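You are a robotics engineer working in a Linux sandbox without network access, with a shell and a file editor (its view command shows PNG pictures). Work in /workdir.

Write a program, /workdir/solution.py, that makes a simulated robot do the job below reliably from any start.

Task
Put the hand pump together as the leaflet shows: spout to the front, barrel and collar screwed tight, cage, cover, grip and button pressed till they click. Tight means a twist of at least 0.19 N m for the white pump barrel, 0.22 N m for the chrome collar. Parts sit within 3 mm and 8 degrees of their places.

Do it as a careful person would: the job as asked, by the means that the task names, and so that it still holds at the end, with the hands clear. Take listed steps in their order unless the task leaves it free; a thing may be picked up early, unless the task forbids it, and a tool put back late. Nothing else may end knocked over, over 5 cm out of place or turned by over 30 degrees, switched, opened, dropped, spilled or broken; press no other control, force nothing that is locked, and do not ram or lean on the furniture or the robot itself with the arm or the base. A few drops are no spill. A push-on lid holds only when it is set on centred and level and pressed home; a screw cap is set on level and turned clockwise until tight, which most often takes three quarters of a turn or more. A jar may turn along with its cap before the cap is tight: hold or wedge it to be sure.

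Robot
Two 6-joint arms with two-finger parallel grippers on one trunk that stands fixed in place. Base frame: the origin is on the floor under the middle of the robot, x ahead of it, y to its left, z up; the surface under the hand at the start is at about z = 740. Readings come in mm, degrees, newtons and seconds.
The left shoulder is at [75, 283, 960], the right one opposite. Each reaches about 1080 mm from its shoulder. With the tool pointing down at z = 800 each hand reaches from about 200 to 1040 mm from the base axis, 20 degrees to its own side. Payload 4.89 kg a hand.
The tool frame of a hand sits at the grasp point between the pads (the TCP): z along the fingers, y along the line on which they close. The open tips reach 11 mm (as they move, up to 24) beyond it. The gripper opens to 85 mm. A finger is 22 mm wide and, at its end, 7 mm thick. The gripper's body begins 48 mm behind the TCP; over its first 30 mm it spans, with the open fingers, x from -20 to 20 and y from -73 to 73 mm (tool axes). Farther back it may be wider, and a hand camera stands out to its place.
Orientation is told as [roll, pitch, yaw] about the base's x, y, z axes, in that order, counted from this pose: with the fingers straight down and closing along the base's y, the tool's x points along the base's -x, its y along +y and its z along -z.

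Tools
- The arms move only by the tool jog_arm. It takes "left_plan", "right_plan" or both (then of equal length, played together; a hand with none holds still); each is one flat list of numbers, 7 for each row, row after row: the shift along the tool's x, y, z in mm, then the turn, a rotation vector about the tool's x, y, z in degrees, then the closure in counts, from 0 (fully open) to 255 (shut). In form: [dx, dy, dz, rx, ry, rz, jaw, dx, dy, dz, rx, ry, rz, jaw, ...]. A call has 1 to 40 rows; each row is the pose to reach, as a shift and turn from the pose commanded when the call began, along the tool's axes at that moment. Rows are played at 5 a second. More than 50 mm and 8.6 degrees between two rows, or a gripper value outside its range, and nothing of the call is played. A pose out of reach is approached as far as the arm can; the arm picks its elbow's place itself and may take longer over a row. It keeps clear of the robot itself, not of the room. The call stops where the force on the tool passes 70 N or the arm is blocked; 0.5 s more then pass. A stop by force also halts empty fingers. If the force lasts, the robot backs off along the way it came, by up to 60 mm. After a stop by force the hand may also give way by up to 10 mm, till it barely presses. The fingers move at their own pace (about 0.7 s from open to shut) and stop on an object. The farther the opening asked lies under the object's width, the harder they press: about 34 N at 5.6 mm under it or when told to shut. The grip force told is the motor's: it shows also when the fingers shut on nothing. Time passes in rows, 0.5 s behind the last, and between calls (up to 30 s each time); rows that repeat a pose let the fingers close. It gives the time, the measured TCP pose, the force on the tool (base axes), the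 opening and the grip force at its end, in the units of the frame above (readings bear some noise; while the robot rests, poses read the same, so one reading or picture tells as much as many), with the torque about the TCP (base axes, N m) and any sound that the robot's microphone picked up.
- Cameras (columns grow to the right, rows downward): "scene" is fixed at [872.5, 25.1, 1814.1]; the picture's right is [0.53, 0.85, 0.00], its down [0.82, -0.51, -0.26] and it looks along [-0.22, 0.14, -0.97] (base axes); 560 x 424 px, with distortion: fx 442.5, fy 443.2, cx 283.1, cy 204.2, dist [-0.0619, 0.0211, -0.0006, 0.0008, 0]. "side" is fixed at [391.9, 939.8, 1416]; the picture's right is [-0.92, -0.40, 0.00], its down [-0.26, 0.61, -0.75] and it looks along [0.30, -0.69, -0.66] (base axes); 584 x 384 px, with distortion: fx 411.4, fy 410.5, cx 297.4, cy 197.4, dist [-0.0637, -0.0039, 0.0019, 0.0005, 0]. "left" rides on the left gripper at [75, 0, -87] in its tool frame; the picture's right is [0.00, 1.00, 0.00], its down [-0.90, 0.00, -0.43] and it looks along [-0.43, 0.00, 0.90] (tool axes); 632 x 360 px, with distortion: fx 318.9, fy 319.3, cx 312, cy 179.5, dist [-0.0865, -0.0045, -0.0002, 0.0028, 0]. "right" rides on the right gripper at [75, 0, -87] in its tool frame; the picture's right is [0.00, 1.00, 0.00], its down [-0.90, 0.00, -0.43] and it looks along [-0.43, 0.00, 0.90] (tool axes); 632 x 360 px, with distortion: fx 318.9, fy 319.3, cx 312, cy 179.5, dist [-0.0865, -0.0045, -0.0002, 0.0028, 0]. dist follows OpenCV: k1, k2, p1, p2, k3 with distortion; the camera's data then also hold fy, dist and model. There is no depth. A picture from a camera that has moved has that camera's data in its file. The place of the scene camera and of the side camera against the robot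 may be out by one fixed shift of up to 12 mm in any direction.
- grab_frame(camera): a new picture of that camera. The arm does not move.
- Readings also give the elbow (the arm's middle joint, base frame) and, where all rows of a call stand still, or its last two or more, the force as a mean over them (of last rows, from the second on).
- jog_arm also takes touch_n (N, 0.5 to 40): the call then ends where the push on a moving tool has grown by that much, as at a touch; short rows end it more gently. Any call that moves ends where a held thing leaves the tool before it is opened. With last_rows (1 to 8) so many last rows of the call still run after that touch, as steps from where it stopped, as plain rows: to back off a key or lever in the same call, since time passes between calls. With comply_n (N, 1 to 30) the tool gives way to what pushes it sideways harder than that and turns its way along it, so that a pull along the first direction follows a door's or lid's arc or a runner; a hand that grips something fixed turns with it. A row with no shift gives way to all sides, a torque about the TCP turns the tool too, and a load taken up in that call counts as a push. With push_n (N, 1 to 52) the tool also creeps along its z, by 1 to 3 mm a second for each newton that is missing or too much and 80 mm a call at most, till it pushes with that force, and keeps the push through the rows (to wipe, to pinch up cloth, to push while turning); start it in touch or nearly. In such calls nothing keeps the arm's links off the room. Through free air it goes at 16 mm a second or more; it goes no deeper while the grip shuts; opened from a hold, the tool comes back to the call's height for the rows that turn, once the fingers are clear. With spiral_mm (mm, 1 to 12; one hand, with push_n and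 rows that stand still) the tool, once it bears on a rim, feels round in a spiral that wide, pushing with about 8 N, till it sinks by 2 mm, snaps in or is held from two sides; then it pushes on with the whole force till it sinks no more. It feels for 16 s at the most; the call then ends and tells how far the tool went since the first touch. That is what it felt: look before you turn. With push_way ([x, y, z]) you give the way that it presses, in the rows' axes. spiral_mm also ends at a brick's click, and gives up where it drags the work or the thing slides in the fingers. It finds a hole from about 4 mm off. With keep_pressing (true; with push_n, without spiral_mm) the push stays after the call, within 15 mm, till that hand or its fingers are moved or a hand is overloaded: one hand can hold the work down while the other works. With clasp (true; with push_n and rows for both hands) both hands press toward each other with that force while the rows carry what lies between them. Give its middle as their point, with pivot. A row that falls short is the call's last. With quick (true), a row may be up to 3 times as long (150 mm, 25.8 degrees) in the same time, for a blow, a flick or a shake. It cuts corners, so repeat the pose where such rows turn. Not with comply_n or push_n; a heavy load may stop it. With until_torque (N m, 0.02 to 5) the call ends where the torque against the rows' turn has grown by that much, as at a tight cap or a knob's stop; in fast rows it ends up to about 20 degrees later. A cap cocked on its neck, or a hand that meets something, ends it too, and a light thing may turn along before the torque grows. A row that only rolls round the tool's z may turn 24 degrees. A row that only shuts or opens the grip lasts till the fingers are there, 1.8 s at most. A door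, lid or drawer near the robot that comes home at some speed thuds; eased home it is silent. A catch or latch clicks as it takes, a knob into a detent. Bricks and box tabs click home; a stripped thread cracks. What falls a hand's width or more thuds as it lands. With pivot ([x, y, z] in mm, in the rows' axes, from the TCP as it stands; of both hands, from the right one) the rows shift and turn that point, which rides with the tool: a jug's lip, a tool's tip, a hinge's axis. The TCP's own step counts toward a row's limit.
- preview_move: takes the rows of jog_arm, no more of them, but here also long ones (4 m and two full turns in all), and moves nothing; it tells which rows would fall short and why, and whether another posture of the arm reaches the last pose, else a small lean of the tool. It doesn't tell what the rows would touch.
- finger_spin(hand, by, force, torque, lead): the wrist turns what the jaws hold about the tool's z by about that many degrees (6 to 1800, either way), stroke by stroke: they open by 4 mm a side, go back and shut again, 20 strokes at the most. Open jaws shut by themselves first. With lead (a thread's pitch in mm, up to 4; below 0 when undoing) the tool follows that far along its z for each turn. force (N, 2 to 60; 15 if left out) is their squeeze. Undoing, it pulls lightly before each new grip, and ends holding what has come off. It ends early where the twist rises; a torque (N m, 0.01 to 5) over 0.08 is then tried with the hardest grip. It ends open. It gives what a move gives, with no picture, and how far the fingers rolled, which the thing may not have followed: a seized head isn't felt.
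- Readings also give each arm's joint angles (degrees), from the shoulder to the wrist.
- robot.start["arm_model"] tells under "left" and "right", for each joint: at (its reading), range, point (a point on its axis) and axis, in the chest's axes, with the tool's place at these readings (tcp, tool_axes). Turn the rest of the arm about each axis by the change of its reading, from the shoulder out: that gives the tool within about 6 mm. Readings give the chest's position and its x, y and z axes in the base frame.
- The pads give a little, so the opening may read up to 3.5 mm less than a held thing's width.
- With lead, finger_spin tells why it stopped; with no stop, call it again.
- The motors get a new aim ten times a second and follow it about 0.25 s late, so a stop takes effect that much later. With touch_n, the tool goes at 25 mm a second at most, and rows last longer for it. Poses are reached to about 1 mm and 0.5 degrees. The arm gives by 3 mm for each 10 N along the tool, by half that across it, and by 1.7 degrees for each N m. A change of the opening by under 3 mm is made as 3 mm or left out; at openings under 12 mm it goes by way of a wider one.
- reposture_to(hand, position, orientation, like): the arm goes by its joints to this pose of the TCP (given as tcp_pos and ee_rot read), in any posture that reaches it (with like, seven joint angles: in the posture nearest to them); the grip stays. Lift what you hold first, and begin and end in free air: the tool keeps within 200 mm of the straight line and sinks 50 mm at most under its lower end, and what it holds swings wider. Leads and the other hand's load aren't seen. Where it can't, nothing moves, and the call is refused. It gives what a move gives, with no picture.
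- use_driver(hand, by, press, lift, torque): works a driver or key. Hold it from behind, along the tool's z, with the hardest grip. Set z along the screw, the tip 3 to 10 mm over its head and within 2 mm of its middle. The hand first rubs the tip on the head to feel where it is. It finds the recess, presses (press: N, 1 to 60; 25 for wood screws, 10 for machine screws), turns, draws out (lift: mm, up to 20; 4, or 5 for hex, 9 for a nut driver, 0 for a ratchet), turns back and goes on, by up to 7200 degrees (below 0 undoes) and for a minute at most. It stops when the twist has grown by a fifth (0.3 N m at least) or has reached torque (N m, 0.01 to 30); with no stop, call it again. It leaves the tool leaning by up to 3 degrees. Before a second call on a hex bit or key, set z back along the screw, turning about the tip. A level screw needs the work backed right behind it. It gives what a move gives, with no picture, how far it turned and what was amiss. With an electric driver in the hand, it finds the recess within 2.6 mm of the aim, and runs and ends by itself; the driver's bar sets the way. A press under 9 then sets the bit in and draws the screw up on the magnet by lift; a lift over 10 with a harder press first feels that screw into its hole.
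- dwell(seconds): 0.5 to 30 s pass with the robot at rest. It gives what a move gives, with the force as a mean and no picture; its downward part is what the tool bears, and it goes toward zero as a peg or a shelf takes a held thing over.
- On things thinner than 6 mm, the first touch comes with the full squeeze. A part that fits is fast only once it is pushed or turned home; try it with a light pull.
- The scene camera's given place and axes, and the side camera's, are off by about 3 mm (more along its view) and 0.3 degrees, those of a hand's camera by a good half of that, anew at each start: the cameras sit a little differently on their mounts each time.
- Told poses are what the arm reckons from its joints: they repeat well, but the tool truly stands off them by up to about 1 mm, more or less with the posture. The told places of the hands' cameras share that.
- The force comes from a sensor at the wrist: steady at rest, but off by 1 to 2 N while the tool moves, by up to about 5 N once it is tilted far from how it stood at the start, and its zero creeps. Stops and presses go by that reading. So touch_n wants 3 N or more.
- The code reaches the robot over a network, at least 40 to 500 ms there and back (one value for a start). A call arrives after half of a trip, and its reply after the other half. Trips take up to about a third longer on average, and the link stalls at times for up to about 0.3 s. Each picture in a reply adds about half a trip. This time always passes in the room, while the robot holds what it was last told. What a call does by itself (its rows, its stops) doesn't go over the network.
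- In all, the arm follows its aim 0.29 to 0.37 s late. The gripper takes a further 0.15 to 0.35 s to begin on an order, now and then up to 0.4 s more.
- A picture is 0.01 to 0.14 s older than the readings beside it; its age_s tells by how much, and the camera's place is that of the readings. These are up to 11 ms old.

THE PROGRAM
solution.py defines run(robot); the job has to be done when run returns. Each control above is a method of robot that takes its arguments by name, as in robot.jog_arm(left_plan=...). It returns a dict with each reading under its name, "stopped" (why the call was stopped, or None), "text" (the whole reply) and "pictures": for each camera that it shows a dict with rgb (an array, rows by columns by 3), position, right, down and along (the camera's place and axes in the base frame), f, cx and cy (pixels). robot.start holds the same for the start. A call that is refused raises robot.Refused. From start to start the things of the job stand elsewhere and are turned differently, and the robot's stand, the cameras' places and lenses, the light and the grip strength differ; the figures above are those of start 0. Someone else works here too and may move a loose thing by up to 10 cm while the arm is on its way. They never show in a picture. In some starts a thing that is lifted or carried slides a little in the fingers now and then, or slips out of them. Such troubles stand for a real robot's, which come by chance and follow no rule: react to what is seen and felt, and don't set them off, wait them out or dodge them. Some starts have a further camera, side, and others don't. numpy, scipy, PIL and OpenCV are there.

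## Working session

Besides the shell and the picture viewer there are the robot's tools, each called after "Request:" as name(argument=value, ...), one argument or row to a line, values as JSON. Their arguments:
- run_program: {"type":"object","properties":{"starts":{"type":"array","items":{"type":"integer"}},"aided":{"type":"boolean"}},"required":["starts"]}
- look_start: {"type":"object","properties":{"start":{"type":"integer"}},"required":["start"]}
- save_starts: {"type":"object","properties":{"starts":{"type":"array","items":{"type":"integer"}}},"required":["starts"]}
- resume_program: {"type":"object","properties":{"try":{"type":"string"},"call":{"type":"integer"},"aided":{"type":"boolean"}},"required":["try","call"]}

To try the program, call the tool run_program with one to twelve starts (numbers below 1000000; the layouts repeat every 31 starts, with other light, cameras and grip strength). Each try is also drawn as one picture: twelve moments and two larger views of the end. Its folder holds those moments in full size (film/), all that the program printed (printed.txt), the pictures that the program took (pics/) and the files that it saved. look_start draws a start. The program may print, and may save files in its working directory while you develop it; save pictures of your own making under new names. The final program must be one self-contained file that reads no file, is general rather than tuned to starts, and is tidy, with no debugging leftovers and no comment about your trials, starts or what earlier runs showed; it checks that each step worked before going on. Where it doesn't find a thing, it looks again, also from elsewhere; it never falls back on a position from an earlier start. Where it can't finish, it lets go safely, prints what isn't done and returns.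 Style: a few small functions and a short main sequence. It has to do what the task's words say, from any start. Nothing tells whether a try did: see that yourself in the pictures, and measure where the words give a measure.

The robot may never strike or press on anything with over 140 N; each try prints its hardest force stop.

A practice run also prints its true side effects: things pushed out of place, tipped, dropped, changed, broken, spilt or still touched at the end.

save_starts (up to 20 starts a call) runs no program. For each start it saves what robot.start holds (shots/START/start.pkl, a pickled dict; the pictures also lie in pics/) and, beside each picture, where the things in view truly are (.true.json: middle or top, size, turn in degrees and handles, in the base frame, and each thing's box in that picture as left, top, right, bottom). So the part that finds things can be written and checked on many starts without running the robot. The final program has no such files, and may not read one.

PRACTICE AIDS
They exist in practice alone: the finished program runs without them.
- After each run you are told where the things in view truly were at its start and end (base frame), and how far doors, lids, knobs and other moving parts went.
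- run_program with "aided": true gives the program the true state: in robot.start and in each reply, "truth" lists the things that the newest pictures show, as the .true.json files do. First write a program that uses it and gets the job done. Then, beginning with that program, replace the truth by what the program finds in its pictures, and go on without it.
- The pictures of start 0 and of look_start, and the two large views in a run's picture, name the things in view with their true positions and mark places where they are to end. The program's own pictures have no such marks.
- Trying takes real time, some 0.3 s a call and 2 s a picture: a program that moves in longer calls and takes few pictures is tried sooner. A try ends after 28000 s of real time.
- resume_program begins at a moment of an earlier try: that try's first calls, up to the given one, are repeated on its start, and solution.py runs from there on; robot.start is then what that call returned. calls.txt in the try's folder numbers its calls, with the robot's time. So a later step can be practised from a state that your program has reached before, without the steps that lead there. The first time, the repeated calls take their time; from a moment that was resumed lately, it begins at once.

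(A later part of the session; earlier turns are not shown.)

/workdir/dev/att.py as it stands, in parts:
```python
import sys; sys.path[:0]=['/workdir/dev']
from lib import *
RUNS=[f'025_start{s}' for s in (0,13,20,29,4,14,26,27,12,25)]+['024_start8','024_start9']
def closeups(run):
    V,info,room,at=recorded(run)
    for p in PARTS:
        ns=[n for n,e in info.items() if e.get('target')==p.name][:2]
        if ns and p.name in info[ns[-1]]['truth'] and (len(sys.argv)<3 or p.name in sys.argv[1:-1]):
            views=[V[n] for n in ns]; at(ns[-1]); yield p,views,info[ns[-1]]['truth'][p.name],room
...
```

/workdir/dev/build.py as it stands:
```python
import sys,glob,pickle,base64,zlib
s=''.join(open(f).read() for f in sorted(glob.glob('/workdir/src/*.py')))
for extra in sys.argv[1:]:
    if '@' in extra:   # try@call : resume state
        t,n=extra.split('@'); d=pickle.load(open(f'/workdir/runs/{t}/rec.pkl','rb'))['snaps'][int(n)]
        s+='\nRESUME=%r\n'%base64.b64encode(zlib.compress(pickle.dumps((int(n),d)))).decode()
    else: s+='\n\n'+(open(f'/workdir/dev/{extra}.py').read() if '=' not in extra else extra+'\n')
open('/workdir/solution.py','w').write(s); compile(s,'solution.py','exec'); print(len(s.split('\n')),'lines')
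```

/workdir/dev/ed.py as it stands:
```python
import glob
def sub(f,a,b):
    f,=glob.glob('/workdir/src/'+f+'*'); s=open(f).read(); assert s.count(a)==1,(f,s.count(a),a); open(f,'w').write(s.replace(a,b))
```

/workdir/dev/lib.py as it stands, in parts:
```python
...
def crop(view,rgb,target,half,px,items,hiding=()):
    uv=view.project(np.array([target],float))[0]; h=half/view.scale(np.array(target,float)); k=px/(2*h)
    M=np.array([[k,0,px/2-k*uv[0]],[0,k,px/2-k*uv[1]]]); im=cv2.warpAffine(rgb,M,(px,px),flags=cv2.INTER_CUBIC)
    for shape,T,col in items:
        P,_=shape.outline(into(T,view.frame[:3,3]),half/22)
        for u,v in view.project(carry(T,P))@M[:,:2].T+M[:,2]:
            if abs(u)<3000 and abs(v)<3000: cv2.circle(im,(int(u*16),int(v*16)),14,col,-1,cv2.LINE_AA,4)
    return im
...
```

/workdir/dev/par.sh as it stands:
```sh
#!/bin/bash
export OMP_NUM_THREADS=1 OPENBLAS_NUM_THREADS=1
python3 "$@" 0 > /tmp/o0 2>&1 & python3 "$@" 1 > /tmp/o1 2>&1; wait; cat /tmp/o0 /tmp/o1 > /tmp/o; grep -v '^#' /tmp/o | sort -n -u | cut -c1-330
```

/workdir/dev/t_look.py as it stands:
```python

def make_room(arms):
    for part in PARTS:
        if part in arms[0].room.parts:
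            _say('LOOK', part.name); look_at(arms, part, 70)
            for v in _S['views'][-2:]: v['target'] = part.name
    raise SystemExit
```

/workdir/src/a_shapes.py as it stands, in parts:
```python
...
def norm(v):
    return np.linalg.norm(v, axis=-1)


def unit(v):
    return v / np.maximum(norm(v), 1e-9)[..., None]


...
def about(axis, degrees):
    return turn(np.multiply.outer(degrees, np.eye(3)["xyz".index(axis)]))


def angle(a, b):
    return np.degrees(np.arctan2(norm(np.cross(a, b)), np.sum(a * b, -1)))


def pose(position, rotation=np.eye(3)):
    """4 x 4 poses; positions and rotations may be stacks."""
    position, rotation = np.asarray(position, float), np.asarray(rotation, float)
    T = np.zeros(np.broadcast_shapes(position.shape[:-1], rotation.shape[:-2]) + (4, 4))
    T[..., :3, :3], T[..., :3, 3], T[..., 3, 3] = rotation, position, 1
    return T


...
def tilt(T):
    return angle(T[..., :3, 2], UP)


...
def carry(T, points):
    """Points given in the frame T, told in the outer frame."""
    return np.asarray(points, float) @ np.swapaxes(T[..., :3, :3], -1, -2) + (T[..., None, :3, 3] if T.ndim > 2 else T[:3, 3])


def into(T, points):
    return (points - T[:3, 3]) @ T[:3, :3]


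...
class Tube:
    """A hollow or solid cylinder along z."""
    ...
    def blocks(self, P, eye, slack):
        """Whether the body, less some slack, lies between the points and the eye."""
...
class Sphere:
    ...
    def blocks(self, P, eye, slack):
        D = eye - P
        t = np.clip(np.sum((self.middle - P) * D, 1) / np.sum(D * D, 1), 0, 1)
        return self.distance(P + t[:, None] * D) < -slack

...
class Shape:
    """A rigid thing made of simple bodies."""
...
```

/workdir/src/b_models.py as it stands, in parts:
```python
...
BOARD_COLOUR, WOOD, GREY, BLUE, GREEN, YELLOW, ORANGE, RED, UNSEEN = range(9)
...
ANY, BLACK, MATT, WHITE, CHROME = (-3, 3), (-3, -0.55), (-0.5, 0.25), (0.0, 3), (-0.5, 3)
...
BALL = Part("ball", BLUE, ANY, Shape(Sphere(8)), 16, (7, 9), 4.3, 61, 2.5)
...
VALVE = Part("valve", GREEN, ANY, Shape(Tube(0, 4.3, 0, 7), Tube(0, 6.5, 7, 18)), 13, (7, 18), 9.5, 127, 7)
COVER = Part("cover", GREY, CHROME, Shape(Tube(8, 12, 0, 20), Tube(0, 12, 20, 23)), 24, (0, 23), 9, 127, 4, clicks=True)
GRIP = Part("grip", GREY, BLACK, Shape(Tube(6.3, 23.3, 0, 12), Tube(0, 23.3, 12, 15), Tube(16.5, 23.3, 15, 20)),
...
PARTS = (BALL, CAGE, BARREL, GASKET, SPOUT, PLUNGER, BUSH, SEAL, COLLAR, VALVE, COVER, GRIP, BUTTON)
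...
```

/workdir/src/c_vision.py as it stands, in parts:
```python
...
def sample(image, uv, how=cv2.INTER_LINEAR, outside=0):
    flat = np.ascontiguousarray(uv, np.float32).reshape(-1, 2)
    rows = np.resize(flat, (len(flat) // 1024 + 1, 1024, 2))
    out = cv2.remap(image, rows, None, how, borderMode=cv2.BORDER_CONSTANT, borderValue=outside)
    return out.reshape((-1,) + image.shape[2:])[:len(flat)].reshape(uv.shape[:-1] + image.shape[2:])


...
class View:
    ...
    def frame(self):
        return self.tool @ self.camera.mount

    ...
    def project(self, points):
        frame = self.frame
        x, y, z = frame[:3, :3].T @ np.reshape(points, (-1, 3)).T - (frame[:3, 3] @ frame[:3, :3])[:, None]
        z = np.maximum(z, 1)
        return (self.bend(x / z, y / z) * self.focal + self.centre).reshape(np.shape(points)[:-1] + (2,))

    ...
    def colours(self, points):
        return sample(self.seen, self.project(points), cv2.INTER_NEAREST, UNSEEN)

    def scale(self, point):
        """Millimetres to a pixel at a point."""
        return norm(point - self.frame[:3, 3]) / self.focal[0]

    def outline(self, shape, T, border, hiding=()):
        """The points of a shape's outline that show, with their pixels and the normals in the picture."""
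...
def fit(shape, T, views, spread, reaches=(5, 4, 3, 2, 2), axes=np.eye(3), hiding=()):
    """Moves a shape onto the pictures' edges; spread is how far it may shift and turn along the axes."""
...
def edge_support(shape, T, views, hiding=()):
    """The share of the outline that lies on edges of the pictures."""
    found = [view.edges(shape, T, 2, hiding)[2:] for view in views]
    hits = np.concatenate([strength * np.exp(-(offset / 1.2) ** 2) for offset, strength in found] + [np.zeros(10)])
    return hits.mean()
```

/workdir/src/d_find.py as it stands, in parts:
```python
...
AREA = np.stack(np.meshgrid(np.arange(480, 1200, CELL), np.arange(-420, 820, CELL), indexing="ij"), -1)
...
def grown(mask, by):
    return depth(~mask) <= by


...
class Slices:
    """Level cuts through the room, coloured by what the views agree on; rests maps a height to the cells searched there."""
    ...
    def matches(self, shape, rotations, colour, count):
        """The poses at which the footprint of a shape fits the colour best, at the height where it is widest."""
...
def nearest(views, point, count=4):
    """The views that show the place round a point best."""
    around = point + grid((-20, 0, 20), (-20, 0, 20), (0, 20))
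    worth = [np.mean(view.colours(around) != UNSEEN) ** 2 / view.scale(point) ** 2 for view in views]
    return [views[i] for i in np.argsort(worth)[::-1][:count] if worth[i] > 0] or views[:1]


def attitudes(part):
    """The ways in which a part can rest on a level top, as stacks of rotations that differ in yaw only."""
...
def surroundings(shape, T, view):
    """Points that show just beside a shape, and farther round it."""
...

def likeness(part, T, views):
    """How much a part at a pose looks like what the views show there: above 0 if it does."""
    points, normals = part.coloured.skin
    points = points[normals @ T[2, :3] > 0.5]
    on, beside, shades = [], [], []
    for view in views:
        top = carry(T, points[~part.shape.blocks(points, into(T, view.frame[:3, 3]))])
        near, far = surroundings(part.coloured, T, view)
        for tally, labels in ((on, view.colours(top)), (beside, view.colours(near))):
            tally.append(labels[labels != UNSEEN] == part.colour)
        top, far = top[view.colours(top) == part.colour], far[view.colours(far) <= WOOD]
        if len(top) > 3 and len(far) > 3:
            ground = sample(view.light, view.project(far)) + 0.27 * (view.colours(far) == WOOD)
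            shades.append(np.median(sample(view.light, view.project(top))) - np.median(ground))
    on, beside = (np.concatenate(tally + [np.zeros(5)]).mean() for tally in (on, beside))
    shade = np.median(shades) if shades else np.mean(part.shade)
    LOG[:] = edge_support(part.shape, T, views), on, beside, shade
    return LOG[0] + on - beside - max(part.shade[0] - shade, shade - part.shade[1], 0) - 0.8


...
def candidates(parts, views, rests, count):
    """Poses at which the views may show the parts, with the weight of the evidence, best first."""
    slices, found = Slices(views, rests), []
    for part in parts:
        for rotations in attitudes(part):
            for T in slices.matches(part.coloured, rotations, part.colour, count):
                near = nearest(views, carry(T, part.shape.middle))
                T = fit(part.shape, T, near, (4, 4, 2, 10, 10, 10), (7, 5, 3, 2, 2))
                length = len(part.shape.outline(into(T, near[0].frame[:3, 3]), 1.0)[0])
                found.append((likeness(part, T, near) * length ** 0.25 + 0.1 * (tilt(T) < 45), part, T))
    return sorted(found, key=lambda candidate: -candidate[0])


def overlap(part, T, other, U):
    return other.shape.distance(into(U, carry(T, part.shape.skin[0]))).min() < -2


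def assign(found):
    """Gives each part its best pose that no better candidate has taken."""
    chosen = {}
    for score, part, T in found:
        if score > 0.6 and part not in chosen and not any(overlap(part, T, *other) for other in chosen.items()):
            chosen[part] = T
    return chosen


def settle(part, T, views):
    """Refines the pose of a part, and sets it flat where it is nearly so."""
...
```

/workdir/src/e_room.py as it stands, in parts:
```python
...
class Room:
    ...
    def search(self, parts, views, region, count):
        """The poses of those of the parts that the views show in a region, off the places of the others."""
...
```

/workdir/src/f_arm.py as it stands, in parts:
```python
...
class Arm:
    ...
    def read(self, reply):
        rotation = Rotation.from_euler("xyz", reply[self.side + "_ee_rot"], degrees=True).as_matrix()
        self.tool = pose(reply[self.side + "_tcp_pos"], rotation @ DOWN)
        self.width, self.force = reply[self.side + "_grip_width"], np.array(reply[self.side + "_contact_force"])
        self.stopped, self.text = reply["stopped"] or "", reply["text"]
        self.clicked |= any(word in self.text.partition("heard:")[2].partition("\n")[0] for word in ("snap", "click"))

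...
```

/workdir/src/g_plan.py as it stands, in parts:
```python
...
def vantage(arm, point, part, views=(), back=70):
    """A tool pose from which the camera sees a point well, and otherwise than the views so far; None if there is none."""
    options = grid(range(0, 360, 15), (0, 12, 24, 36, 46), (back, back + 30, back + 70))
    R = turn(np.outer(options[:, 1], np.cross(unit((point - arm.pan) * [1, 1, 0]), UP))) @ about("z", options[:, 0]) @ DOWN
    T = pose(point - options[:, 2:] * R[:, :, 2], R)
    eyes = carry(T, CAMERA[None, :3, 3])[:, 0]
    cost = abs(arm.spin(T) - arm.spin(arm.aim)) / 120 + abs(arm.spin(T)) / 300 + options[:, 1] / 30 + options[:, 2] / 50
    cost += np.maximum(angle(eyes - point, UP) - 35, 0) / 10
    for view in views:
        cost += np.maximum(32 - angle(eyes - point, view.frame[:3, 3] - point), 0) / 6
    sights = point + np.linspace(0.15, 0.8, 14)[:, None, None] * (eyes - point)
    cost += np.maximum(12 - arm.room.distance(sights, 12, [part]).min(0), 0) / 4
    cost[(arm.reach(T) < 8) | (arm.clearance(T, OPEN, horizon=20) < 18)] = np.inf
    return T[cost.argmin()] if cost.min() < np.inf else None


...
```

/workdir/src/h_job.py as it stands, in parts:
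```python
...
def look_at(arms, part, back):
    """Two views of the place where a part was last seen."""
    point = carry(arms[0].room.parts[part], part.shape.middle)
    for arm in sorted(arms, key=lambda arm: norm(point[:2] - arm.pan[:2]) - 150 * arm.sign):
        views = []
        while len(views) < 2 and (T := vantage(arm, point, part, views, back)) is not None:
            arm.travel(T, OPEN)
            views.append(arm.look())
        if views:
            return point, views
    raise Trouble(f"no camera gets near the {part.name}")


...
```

View /tmp/s.png

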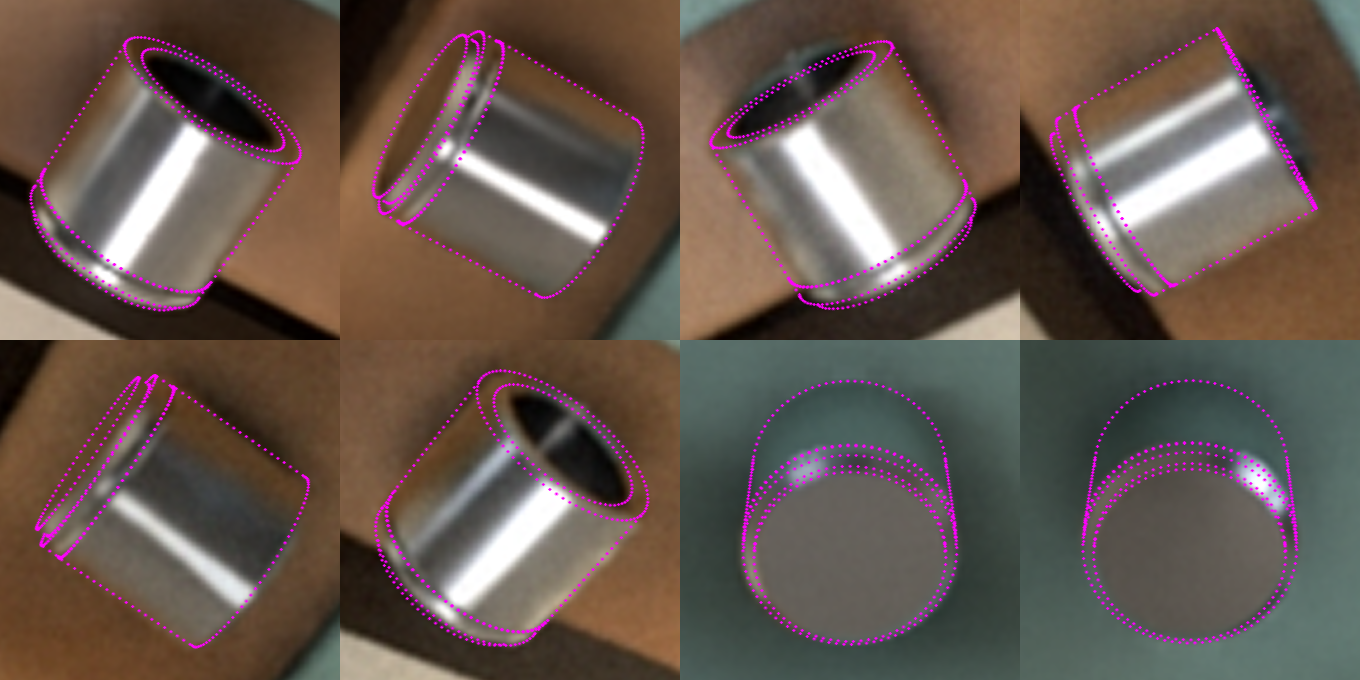

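```bash
cd /workdir && cat > /tmp/a.py <<'E'
exec(open('/workdir/dev/ed.py').read())
sub('b_','Shape(Tube(8, 12, 0, 20), Tube(0, 12, 20, 23))','Shape(Tube(9.4, 12, 0, 19), Tube(0, 11.9, 19, 22.9), Tube(0, 10.7, 22.9, 23))')
s=open('/workdir/src/d_find.py').read()
a=s.index('def likeness'); b=s.index('def overlap')
s=s[:a]+'''def faces(part, T, view):
    """The points of a part that show: those lit from above, those that mirror the ground, and those in a hollow."""
    (points, normals), eye = part.coloured.skin, into(T, view.frame[:3, 3])
    sight = unit(points - eye)
    facing = -np.sum(sight * normals, 1)
    shows = ~part.shape.blocks(points, eye) & (facing > np.linspace(0.1, 0.9, len(points)))
    out = sight + 2 * facing[:, None] * normals if part.shade is CHROME else normals
    hollow, rise = part.shape.blocks(points + 0.3 * normals, points + 100 * out) & (part.shade is CHROME), out @ T[2, :3]
    return [carry(T, points[shows & kind]) for kind in (~hollow & (rise > 0.4), ~hollow & (rise < -0.3), hollow)]


def likeness(part, T, views):
    """How much a part at a pose looks like what the views show there: above 0 if it does."""
    on, beside, shades, bore = [], [], [], []
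    for view in views:
        top, mirror, hollow = faces(part, T, view)
        near, far = surroundings(part.coloured, T, view)
        for tally, labels in ((on, view.colours(top)), (beside, view.colours(np.vstack([near, mirror])))):
            tally.append(labels[labels != UNSEEN] == part.colour)
        lit, far = top[view.colours(top) == part.colour], far[view.colours(far) <= WOOD]
        if len(lit) > 3 and len(far) > 3:
            ground = np.median(view.lightness(far) + 0.27 * (view.colours(far) == WOOD))
            shades.append(np.median(view.lightness(lit)) - ground)
            if part.shade is CHROME:
                bore += [sign * (view.lightness(P) < ground - 1.1) for sign, P in ((-1, top), (-1, mirror), (1, hollow))]
    on, beside, bore = (np.concatenate(tally + [np.zeros(5)]).mean() for tally in (on, beside, bore))
    shade = np.median(shades) if shades else np.mean(part.shade)
    LOG[:] = edge_support(part.shape, T, views), on, beside, shade, bore
    return LOG[0] + on - beside + 2 * bore - max(part.shade[0] - shade, shade - part.shade[1], 0) - 0.8


LOG = [0, 0, 0, 0]


def candidate(part, T, views):
    """The weight of the evidence for a part near a pose, the part, and the pose that fits best there."""
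    near = nearest(views, carry(T, part.shape.middle))
    T = fit(part.shape, T, near, (4, 4, 2, 10, 10, 10), (7, 5, 3, 2, 2))
    length = len(part.shape.outline(into(T, near[0].frame[:3, 3]), 1.0)[0])
    return likeness(part, T, near) * length ** 0.25 + 0.1 * (tilt(T) < 45), part, T


def variants(part, T):
    """Poses at the same place in which a small part leans, lies or stands otherwise."""
    if part is BALL or part.shape.radius > 40:
        return []
    leaning = about("z", np.arange(0, 360, 60.0)) @ about("y", 12.0 if part.thin else 24.0)
    R = np.concatenate(attitudes(part) + [leaning])
    return pose(carry(T, part.shape.middle) - R @ part.shape.middle, R)


def candidates(parts, views, rests, count):
    """Poses at which the views may show the parts, with the weight of the evidence, best first."""
    slices, found = Slices(views, rests), []
    for part in parts:
        found += [candidate(part, T, views) for turns in attitudes(part) for T in slices.matches(part.coloured, turns, part.colour, count)]
    for part, T in assign(found, 0.2).items():
        found += [candidate(part, U, views) for U in variants(part, T)]
    return found


'''+s[b:]
open('/workdir/src/d_find.py','w').write(s)
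sub('d_','''def assign(found):''','def assign(found, least=0.6):')
sub('d_','''    for score, part, T in found:
        if score > 0.6 and''','''    for score, part, T in sorted(found, key=lambda option: -option[0]):
        if score > least and''')
sub('d_','with the weight of the evidence, best first.','with the weight of the evidence.')
sub('c_','''    def scale(self, point):''','''    def lightness(self, points):
        return sample(self.light, self.project(points), outside=5)

    def scale(self, point):''')
E
python3 /tmp/a.py; cat > dev/ev_close.py <<'E'
import sys; sys.path[:0]=['/workdir/dev']
from att import *
for k,run in list(enumerate(RUNS))[int(sys.argv[-1])::2]:
    for p,views,t,room in closeups(run):
        c=np.array(t['centre']); point=carry(room.parts[p],p.shape.middle); t0=time.time()
        rivals=[o for o in PARTS if o.colour==p.colour]
        found=room.search(rivals,views,norm(AREA-point[:2])<22+0.2*p.shape.radius,2)
        if p not in found: out='MISSING '+' '.join(o.name for o in found)
        else:
            T=settle(p,found[p],views); e=carry(T,p.shape.middle)-c; l=likeness(p,T,views); tl=tilt(T)*(p is not BALL); tt=t['tilt']*(p is not BALL)
            if p.thin: tl,tt=min(tl,180-tl),min(tt,180-tt)
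            out=f"{l:.2f}"+(f" t{tl:.0f}/{tt}" if abs(tl-tt)>1.5 else '')+(f" az{np.degrees(np.arctan2(T[1,2],T[0,2])):.0f}" if p is COVER and tt>60 else '')+(f" e{e.round(1)}" if norm(e)>1.8 else '')
        print(PARTS.index(p)*100+k,p.name,run[9:]+':',out,flush=True)
E
cat > dev/byp.sh <<'E'
cut -d' ' -f2- | awk '{if($1!=l){printf "\n%s: ",$1; l=$1}; $1=""; printf "%s |",$0}'
E
time dev/par.sh dev/ev_close.py | sh dev/byp.sh
```

```text
ball:  0: 0.77 e[-0.2 -1.9 0. ] | 13: 0.88 | 20: 0.78 | 29: 0.83 | 4: 0.68 | 14: 0.82 | 26: 0.82 | 27: 0.76 | 12: 0.84 | 25: 0.69 | 8: 0.69 | 9: 0.79 |
cage:  0: 0.82 | 13: 0.89 | 20: 0.84 | 29: 0.79 | 4: 0.77 | 14: 0.75 | 26: 0.85 | 27: 0.79 | 12: 0.86 | 25: 0.76 | 8: 0.77 | 9: 0.77 |
barrel:  0: 0.86 | 13: 0.70 | 20: 0.71 | 29: 0.87 | 4: 0.84 | 14: 0.91 | 26: 0.91 | 27: 0.89 | 12: 0.68 | 25: 0.77 | 8: 0.90 | 9: 0.76 |
gasket:  0: 0.76 | 13: 0.76 | 20: 0.60 | 29: 0.72 | 4: 0.64 | 14: 0.67 | 26: 0.65 | 27: 0.71 | 12: 0.76 | 25: 0.50 | 8: 0.67 | 9: 0.68 |
spout:  0: 0.48 | 13: 0.55 | 20: 0.46 | 29: 0.33 | 4: 0.55 | 14: 0.48 | 26: 0.55 | 27: 0.49 | 12: 0.48 | 25: 0.54 | 8: 0.49 | 9: 0.56 |
plunger:  0: 0.55 | 13: 0.78 | 20: MISSING | 29: 0.78 | 4: 0.73 | 14: 0.68 | 26: 0.74 | 27: 0.70 | 12: 0.72 | 25: 0.60 | 8: 0.81 | 9: MISSING |
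bush:  0: 0.62 | 13: 0.63 | 20: 0.62 t29/27 | 29: 0.47 | 4: 0.70 | 14: 0.68 | 26: 0.72 | 27: 0.70 | 12: 0.59 | 25: 0.66 | 8: 0.71 | 9: 0.80 |
seal:  0: 0.80 | 13: 0.84 | 20: 0.82 | 29: 0.82 | 4: 0.65 | 14: 0.72 | 26: 0.84 | 27: 0.83 | 12: 0.89 | 25: 0.71 | 8: 0.67 | 9: 0.68 |
collar:  0: 0.57 | 13: 0.57 | 20: 0.62 | 29: 0.61 | 4: 0.52 | 14: 0.59 | 26: 0.46 | 27: 0.57 | 12: 0.63 | 25: 0.31 | 8: 0.52 | 9: 0.53 |
valve:  0: 0.75 e[-0.3 -0.9 -2.1] | 13: 0.76 e[-0.1 -0.2 -2.2] | 20: 0.61 | 29: 0.70 e[-0.6 0.2 -2.2] | 4: 0.50 | 14: 0.58 | 26: 0.68 | 27: 0.54 | 12: 0.64 | 25: 0.72 e[-0.5 0.3 -2.6] | 8: 0.63 t174/180 | 9: 0.59 |
cover:  0: MISSING button | 13: 0.57 t99/89 az-90 e[-3.3 1. 0.1] | 20: 0.69 t81/90 az-92 | 29: 0.57 | 4: 0.60 | 14: 0.61 | 26: 0.60 | 27: 0.55 | 12: 0.67 | 25: 0.50 | 8: 0.58 | 9: 0.73 az-95 |
grip:  0: 0.85 | 13: 0.83 | 20: 0.84 | 29: 0.80 | 4: 0.82 | 14: 0.81 | 26: 0.73 | 27: 0.84 | 12: 0.84 | 25: 0.71 | 8: 0.83 | 9: 0.85 |
button:  0: 0.63 | 13: 0.58 | 20: 0.59 e[-0.3 0.8 -2.2] | 29: 0.44 t0/28 e[-0.3 -0.3 -6. ] | 4: 0.63 | 14: 0.48 | 26: MISSING | 27: 0.57 | 12: 0.53 | 25: 0.31 | 8: 0.62 | 9: 0.56 |
real	1m49.150s
user	3m28.802s
sys	0m1.159s
```

```bash
cd /workdir && cat > dev/dbg_close.py <<'E'
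import sys; sys.path[:0]=['/workdir/dev']; jobs=sys.argv[1:]; sys.argv=['x','0']
from att import *
ims=[]
for job in jobs:
    run,name=job.split(':'); sys.argv[:]=['x',name,'0']
    for p,views,t,room in closeups(run):
        c=np.array(t['centre']); point=carry(room.parts[p],p.coloured.middle)
        region=(norm(AREA-point[:2])<22+0.2*p.shape.radius)&room.table
        rests={lift: region & grown(room.tops == lift, 12) for lift in (0, 8, 16)}
        found=sorted(candidates([o for o in PARTS if o.colour==p.colour],views,rests,2),key=lambda o:-o[0]); print(job,t['tilt'],point-c)
        for sc,q,T in found[:5]:
            likeness(q,T,views); print('  ',q.name,'%.2f'%sc,carry(T,q.shape.middle)-c,'t%.0f'%tilt(T),np.round(LOG,2))
        T=next((T for _,q,T in found if q is p),None)
        ims+=[crop(v,v.rgb,c,1.5*p.shape.radius,300,[(p.shape,T,(255,0,255))]*(T is not None)) for v in views]
ims+=[0*ims[0]]*(-len(ims)%4)
Image.fromarray(np.vstack([np.hstack(ims[i:i+4]) for i in range(0,len(ims),4)])).save('/tmp/s.png')
E
python3 dev/dbg_close.py 025_start29:button 025_start0:cover 025_start13:cover 025_start20:plunger 025_start25:button 025_start25:collar
```

```text
025_start29:button 28 [ 0.25 -0.55 -4.98]
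   button 1.65 [ 0.48 -0.32 -6.66] t4 [ 0.32  0.91  0.01 -0.2   0.  ]
   button 1.62 [ 0.93 -0.58 -6.49] t7 [ 0.32  0.9   0.01 -0.2   0.  ]
   button 1.50 [-0.34 -0.25 -5.22] t92 [ 0.27  0.97  0.03 -0.2   0.  ]
   button 1.49 [-0.3  -0.15 -5.31] t88 [ 0.27  0.97  0.03 -0.23  0.  ]
   button 1.46 [ 1.36 -0.85 -6.23] t16 [ 0.31  0.87  0.01 -0.21  0.  ]
025_start0:cover 89 [-1.03 -0.33  0.26]
   button 1.40 [-3.04  3.5   5.29] t92 [ 0.38  0.81  0.01 -0.03  0.  ]
   button 1.34 [-2.9   3.56  5.45] t91 [ 0.37  0.81  0.01 -0.03  0.  ]
   button 1.18 [-3.04  3.5   5.29] t88 [ 0.38  0.75  0.01 -0.04  0.  ]
   cover 1.08 [-2.45 -0.81  0.68] t4 [ 0.38  0.83  0.09 -0.07 -0.05]
   button 1.05 [-2.89  3.56  5.4 ] t89 [ 0.36  0.73  0.01 -0.03  0.  ]
025_start13:cover 89 [ 2.28 -0.66  1.31]
   cover 2.24 [-3.25  1.01  0.02] t99 [0.46 0.95 0.05 0.05 0.  ]
   cover 2.16 [-3.16  1.23  0.26] t81 [0.37 0.96 0.05 0.08 0.  ]
   cover 2.05 [-1.95  1.24 -1.61] t93 [0.37 0.97 0.05 0.05 0.  ]
   cover 1.95 [-2.91  1.18 -2.71] t4 [0.37 0.89 0.04 0.07 0.  ]
   cover 1.83 [-3.6   0.77 -1.51] t28 [0.38 0.87 0.05 0.05 0.  ]
025_start20:plunger 0 [ -0.78   0.29 -43.05]
   plunger 0.18 [ 0.39  5.26 -0.4 ] t1 [ 0.34  0.62  0.14 -0.29  0.  ]
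   plunger -0.83 [ -0.79 -34.08 -38.33] t91 [ 0.15  0.54  0.08 -0.49  0.  ]
   plunger -0.96 [ -1.4   54.69 -39.18] t96 [ 0.17  0.5   0.09 -0.48  0.  ]
025_start25:button 0 [-0.51 -1.02 -0.31]
   button 1.65 [-0.25 -0.97 -1.37] t4 [ 0.39  0.83  0.   -0.12  0.  ]
   button 1.62 [-0.22 -1.2  -1.62] t3 [ 0.39  0.82  0.   -0.12  0.  ]
   button 1.53 [-0.04 -0.61 -2.19] t21 [ 0.25  0.94  0.   -0.12  0.  ]
   button 1.40 [ 0.18 -0.94 -1.61] t18 [ 0.28  0.87  0.   -0.11  0.  ]
   button 1.38 [-0.31 -0.56 -1.62] t21 [ 0.26  0.89  0.   -0.12  0.  ]
025_start25:collar 0 [-0.29 -0.01  0.82]
   collar 1.80 [ 0.11 -0.64 -1.18] t0 [ 0.52  0.74  0.03  0.2  -0.02]
   collar 1.69 [-0.07 -0.79 -0.86] t1 [ 0.51  0.72  0.03  0.2  -0.02]
   collar 1.00 [-0.13 -0.78 -0.76] t179 [ 0.32  0.61  0.08 -0.17  0.08]
   collar -0.10 [-0.74  0.09 -0.38] t21 [ 0.25  0.61  0.03  0.18 -0.04]
   collar -0.15 [ 0.05 -1.4  -0.1 ] t19 [ 0.27  0.69  0.08  0.04 -0.07]
```

View /tmp/s.png

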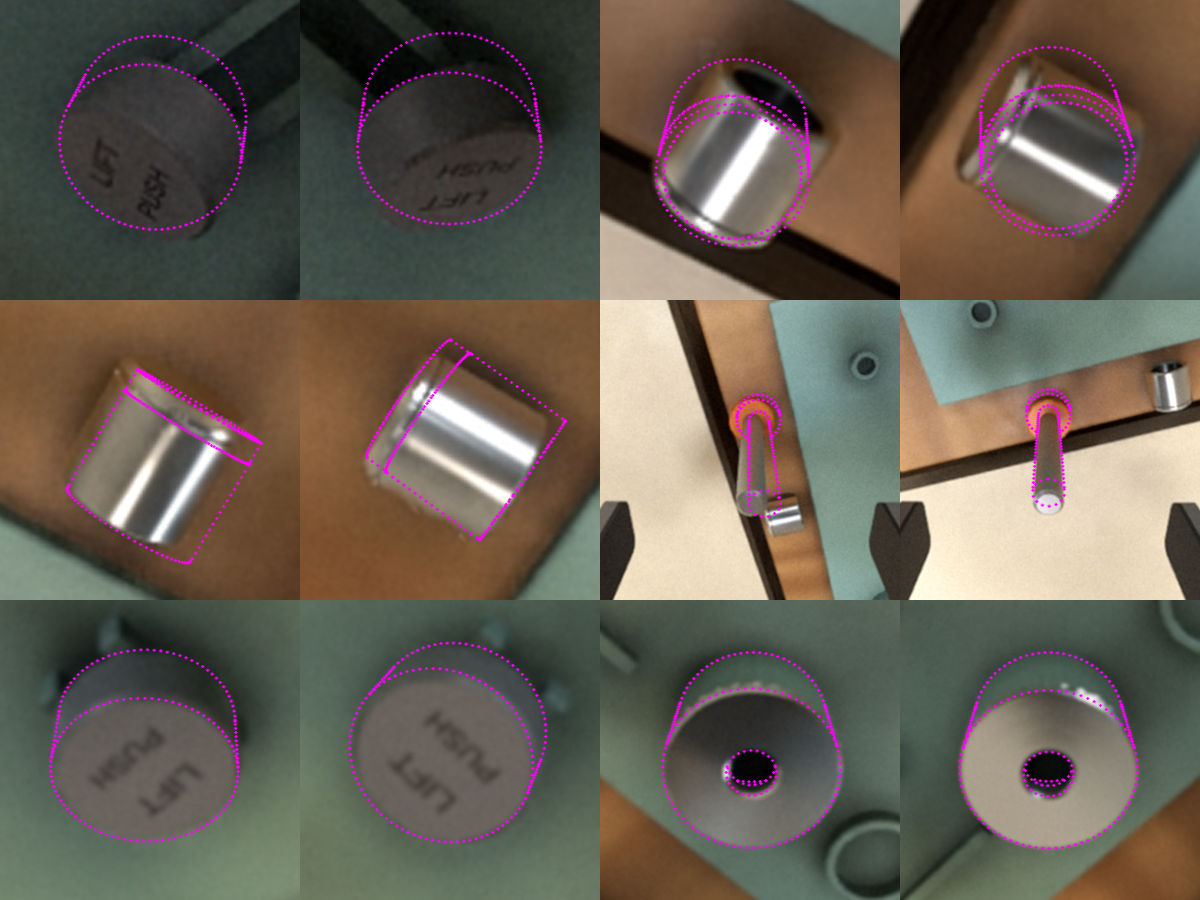

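```bash
cd /workdir && cat > /tmp/a.py <<'E'
exec(open('/workdir/dev/ed.py').read())
sub('g_','np.maximum(32 - angle(eyes','np.maximum(43 - angle(eyes')
sub('h_','"""Two views of the place','"""Three views of the place')
sub('h_','while len(views) < 2 and','while len(views) < 3 and')
sub('d_','''    for part, T in assign(found, 0.2).items():
        found += [candidate(part, U, views) for U in variants(part, T)]
''','')
E
python3 /tmp/a.py; sed -i 's/\[-2:\]/[-3:]/' dev/t_look.py; python3 dev/build.py debug t_look
```

```text
1578 lines
```

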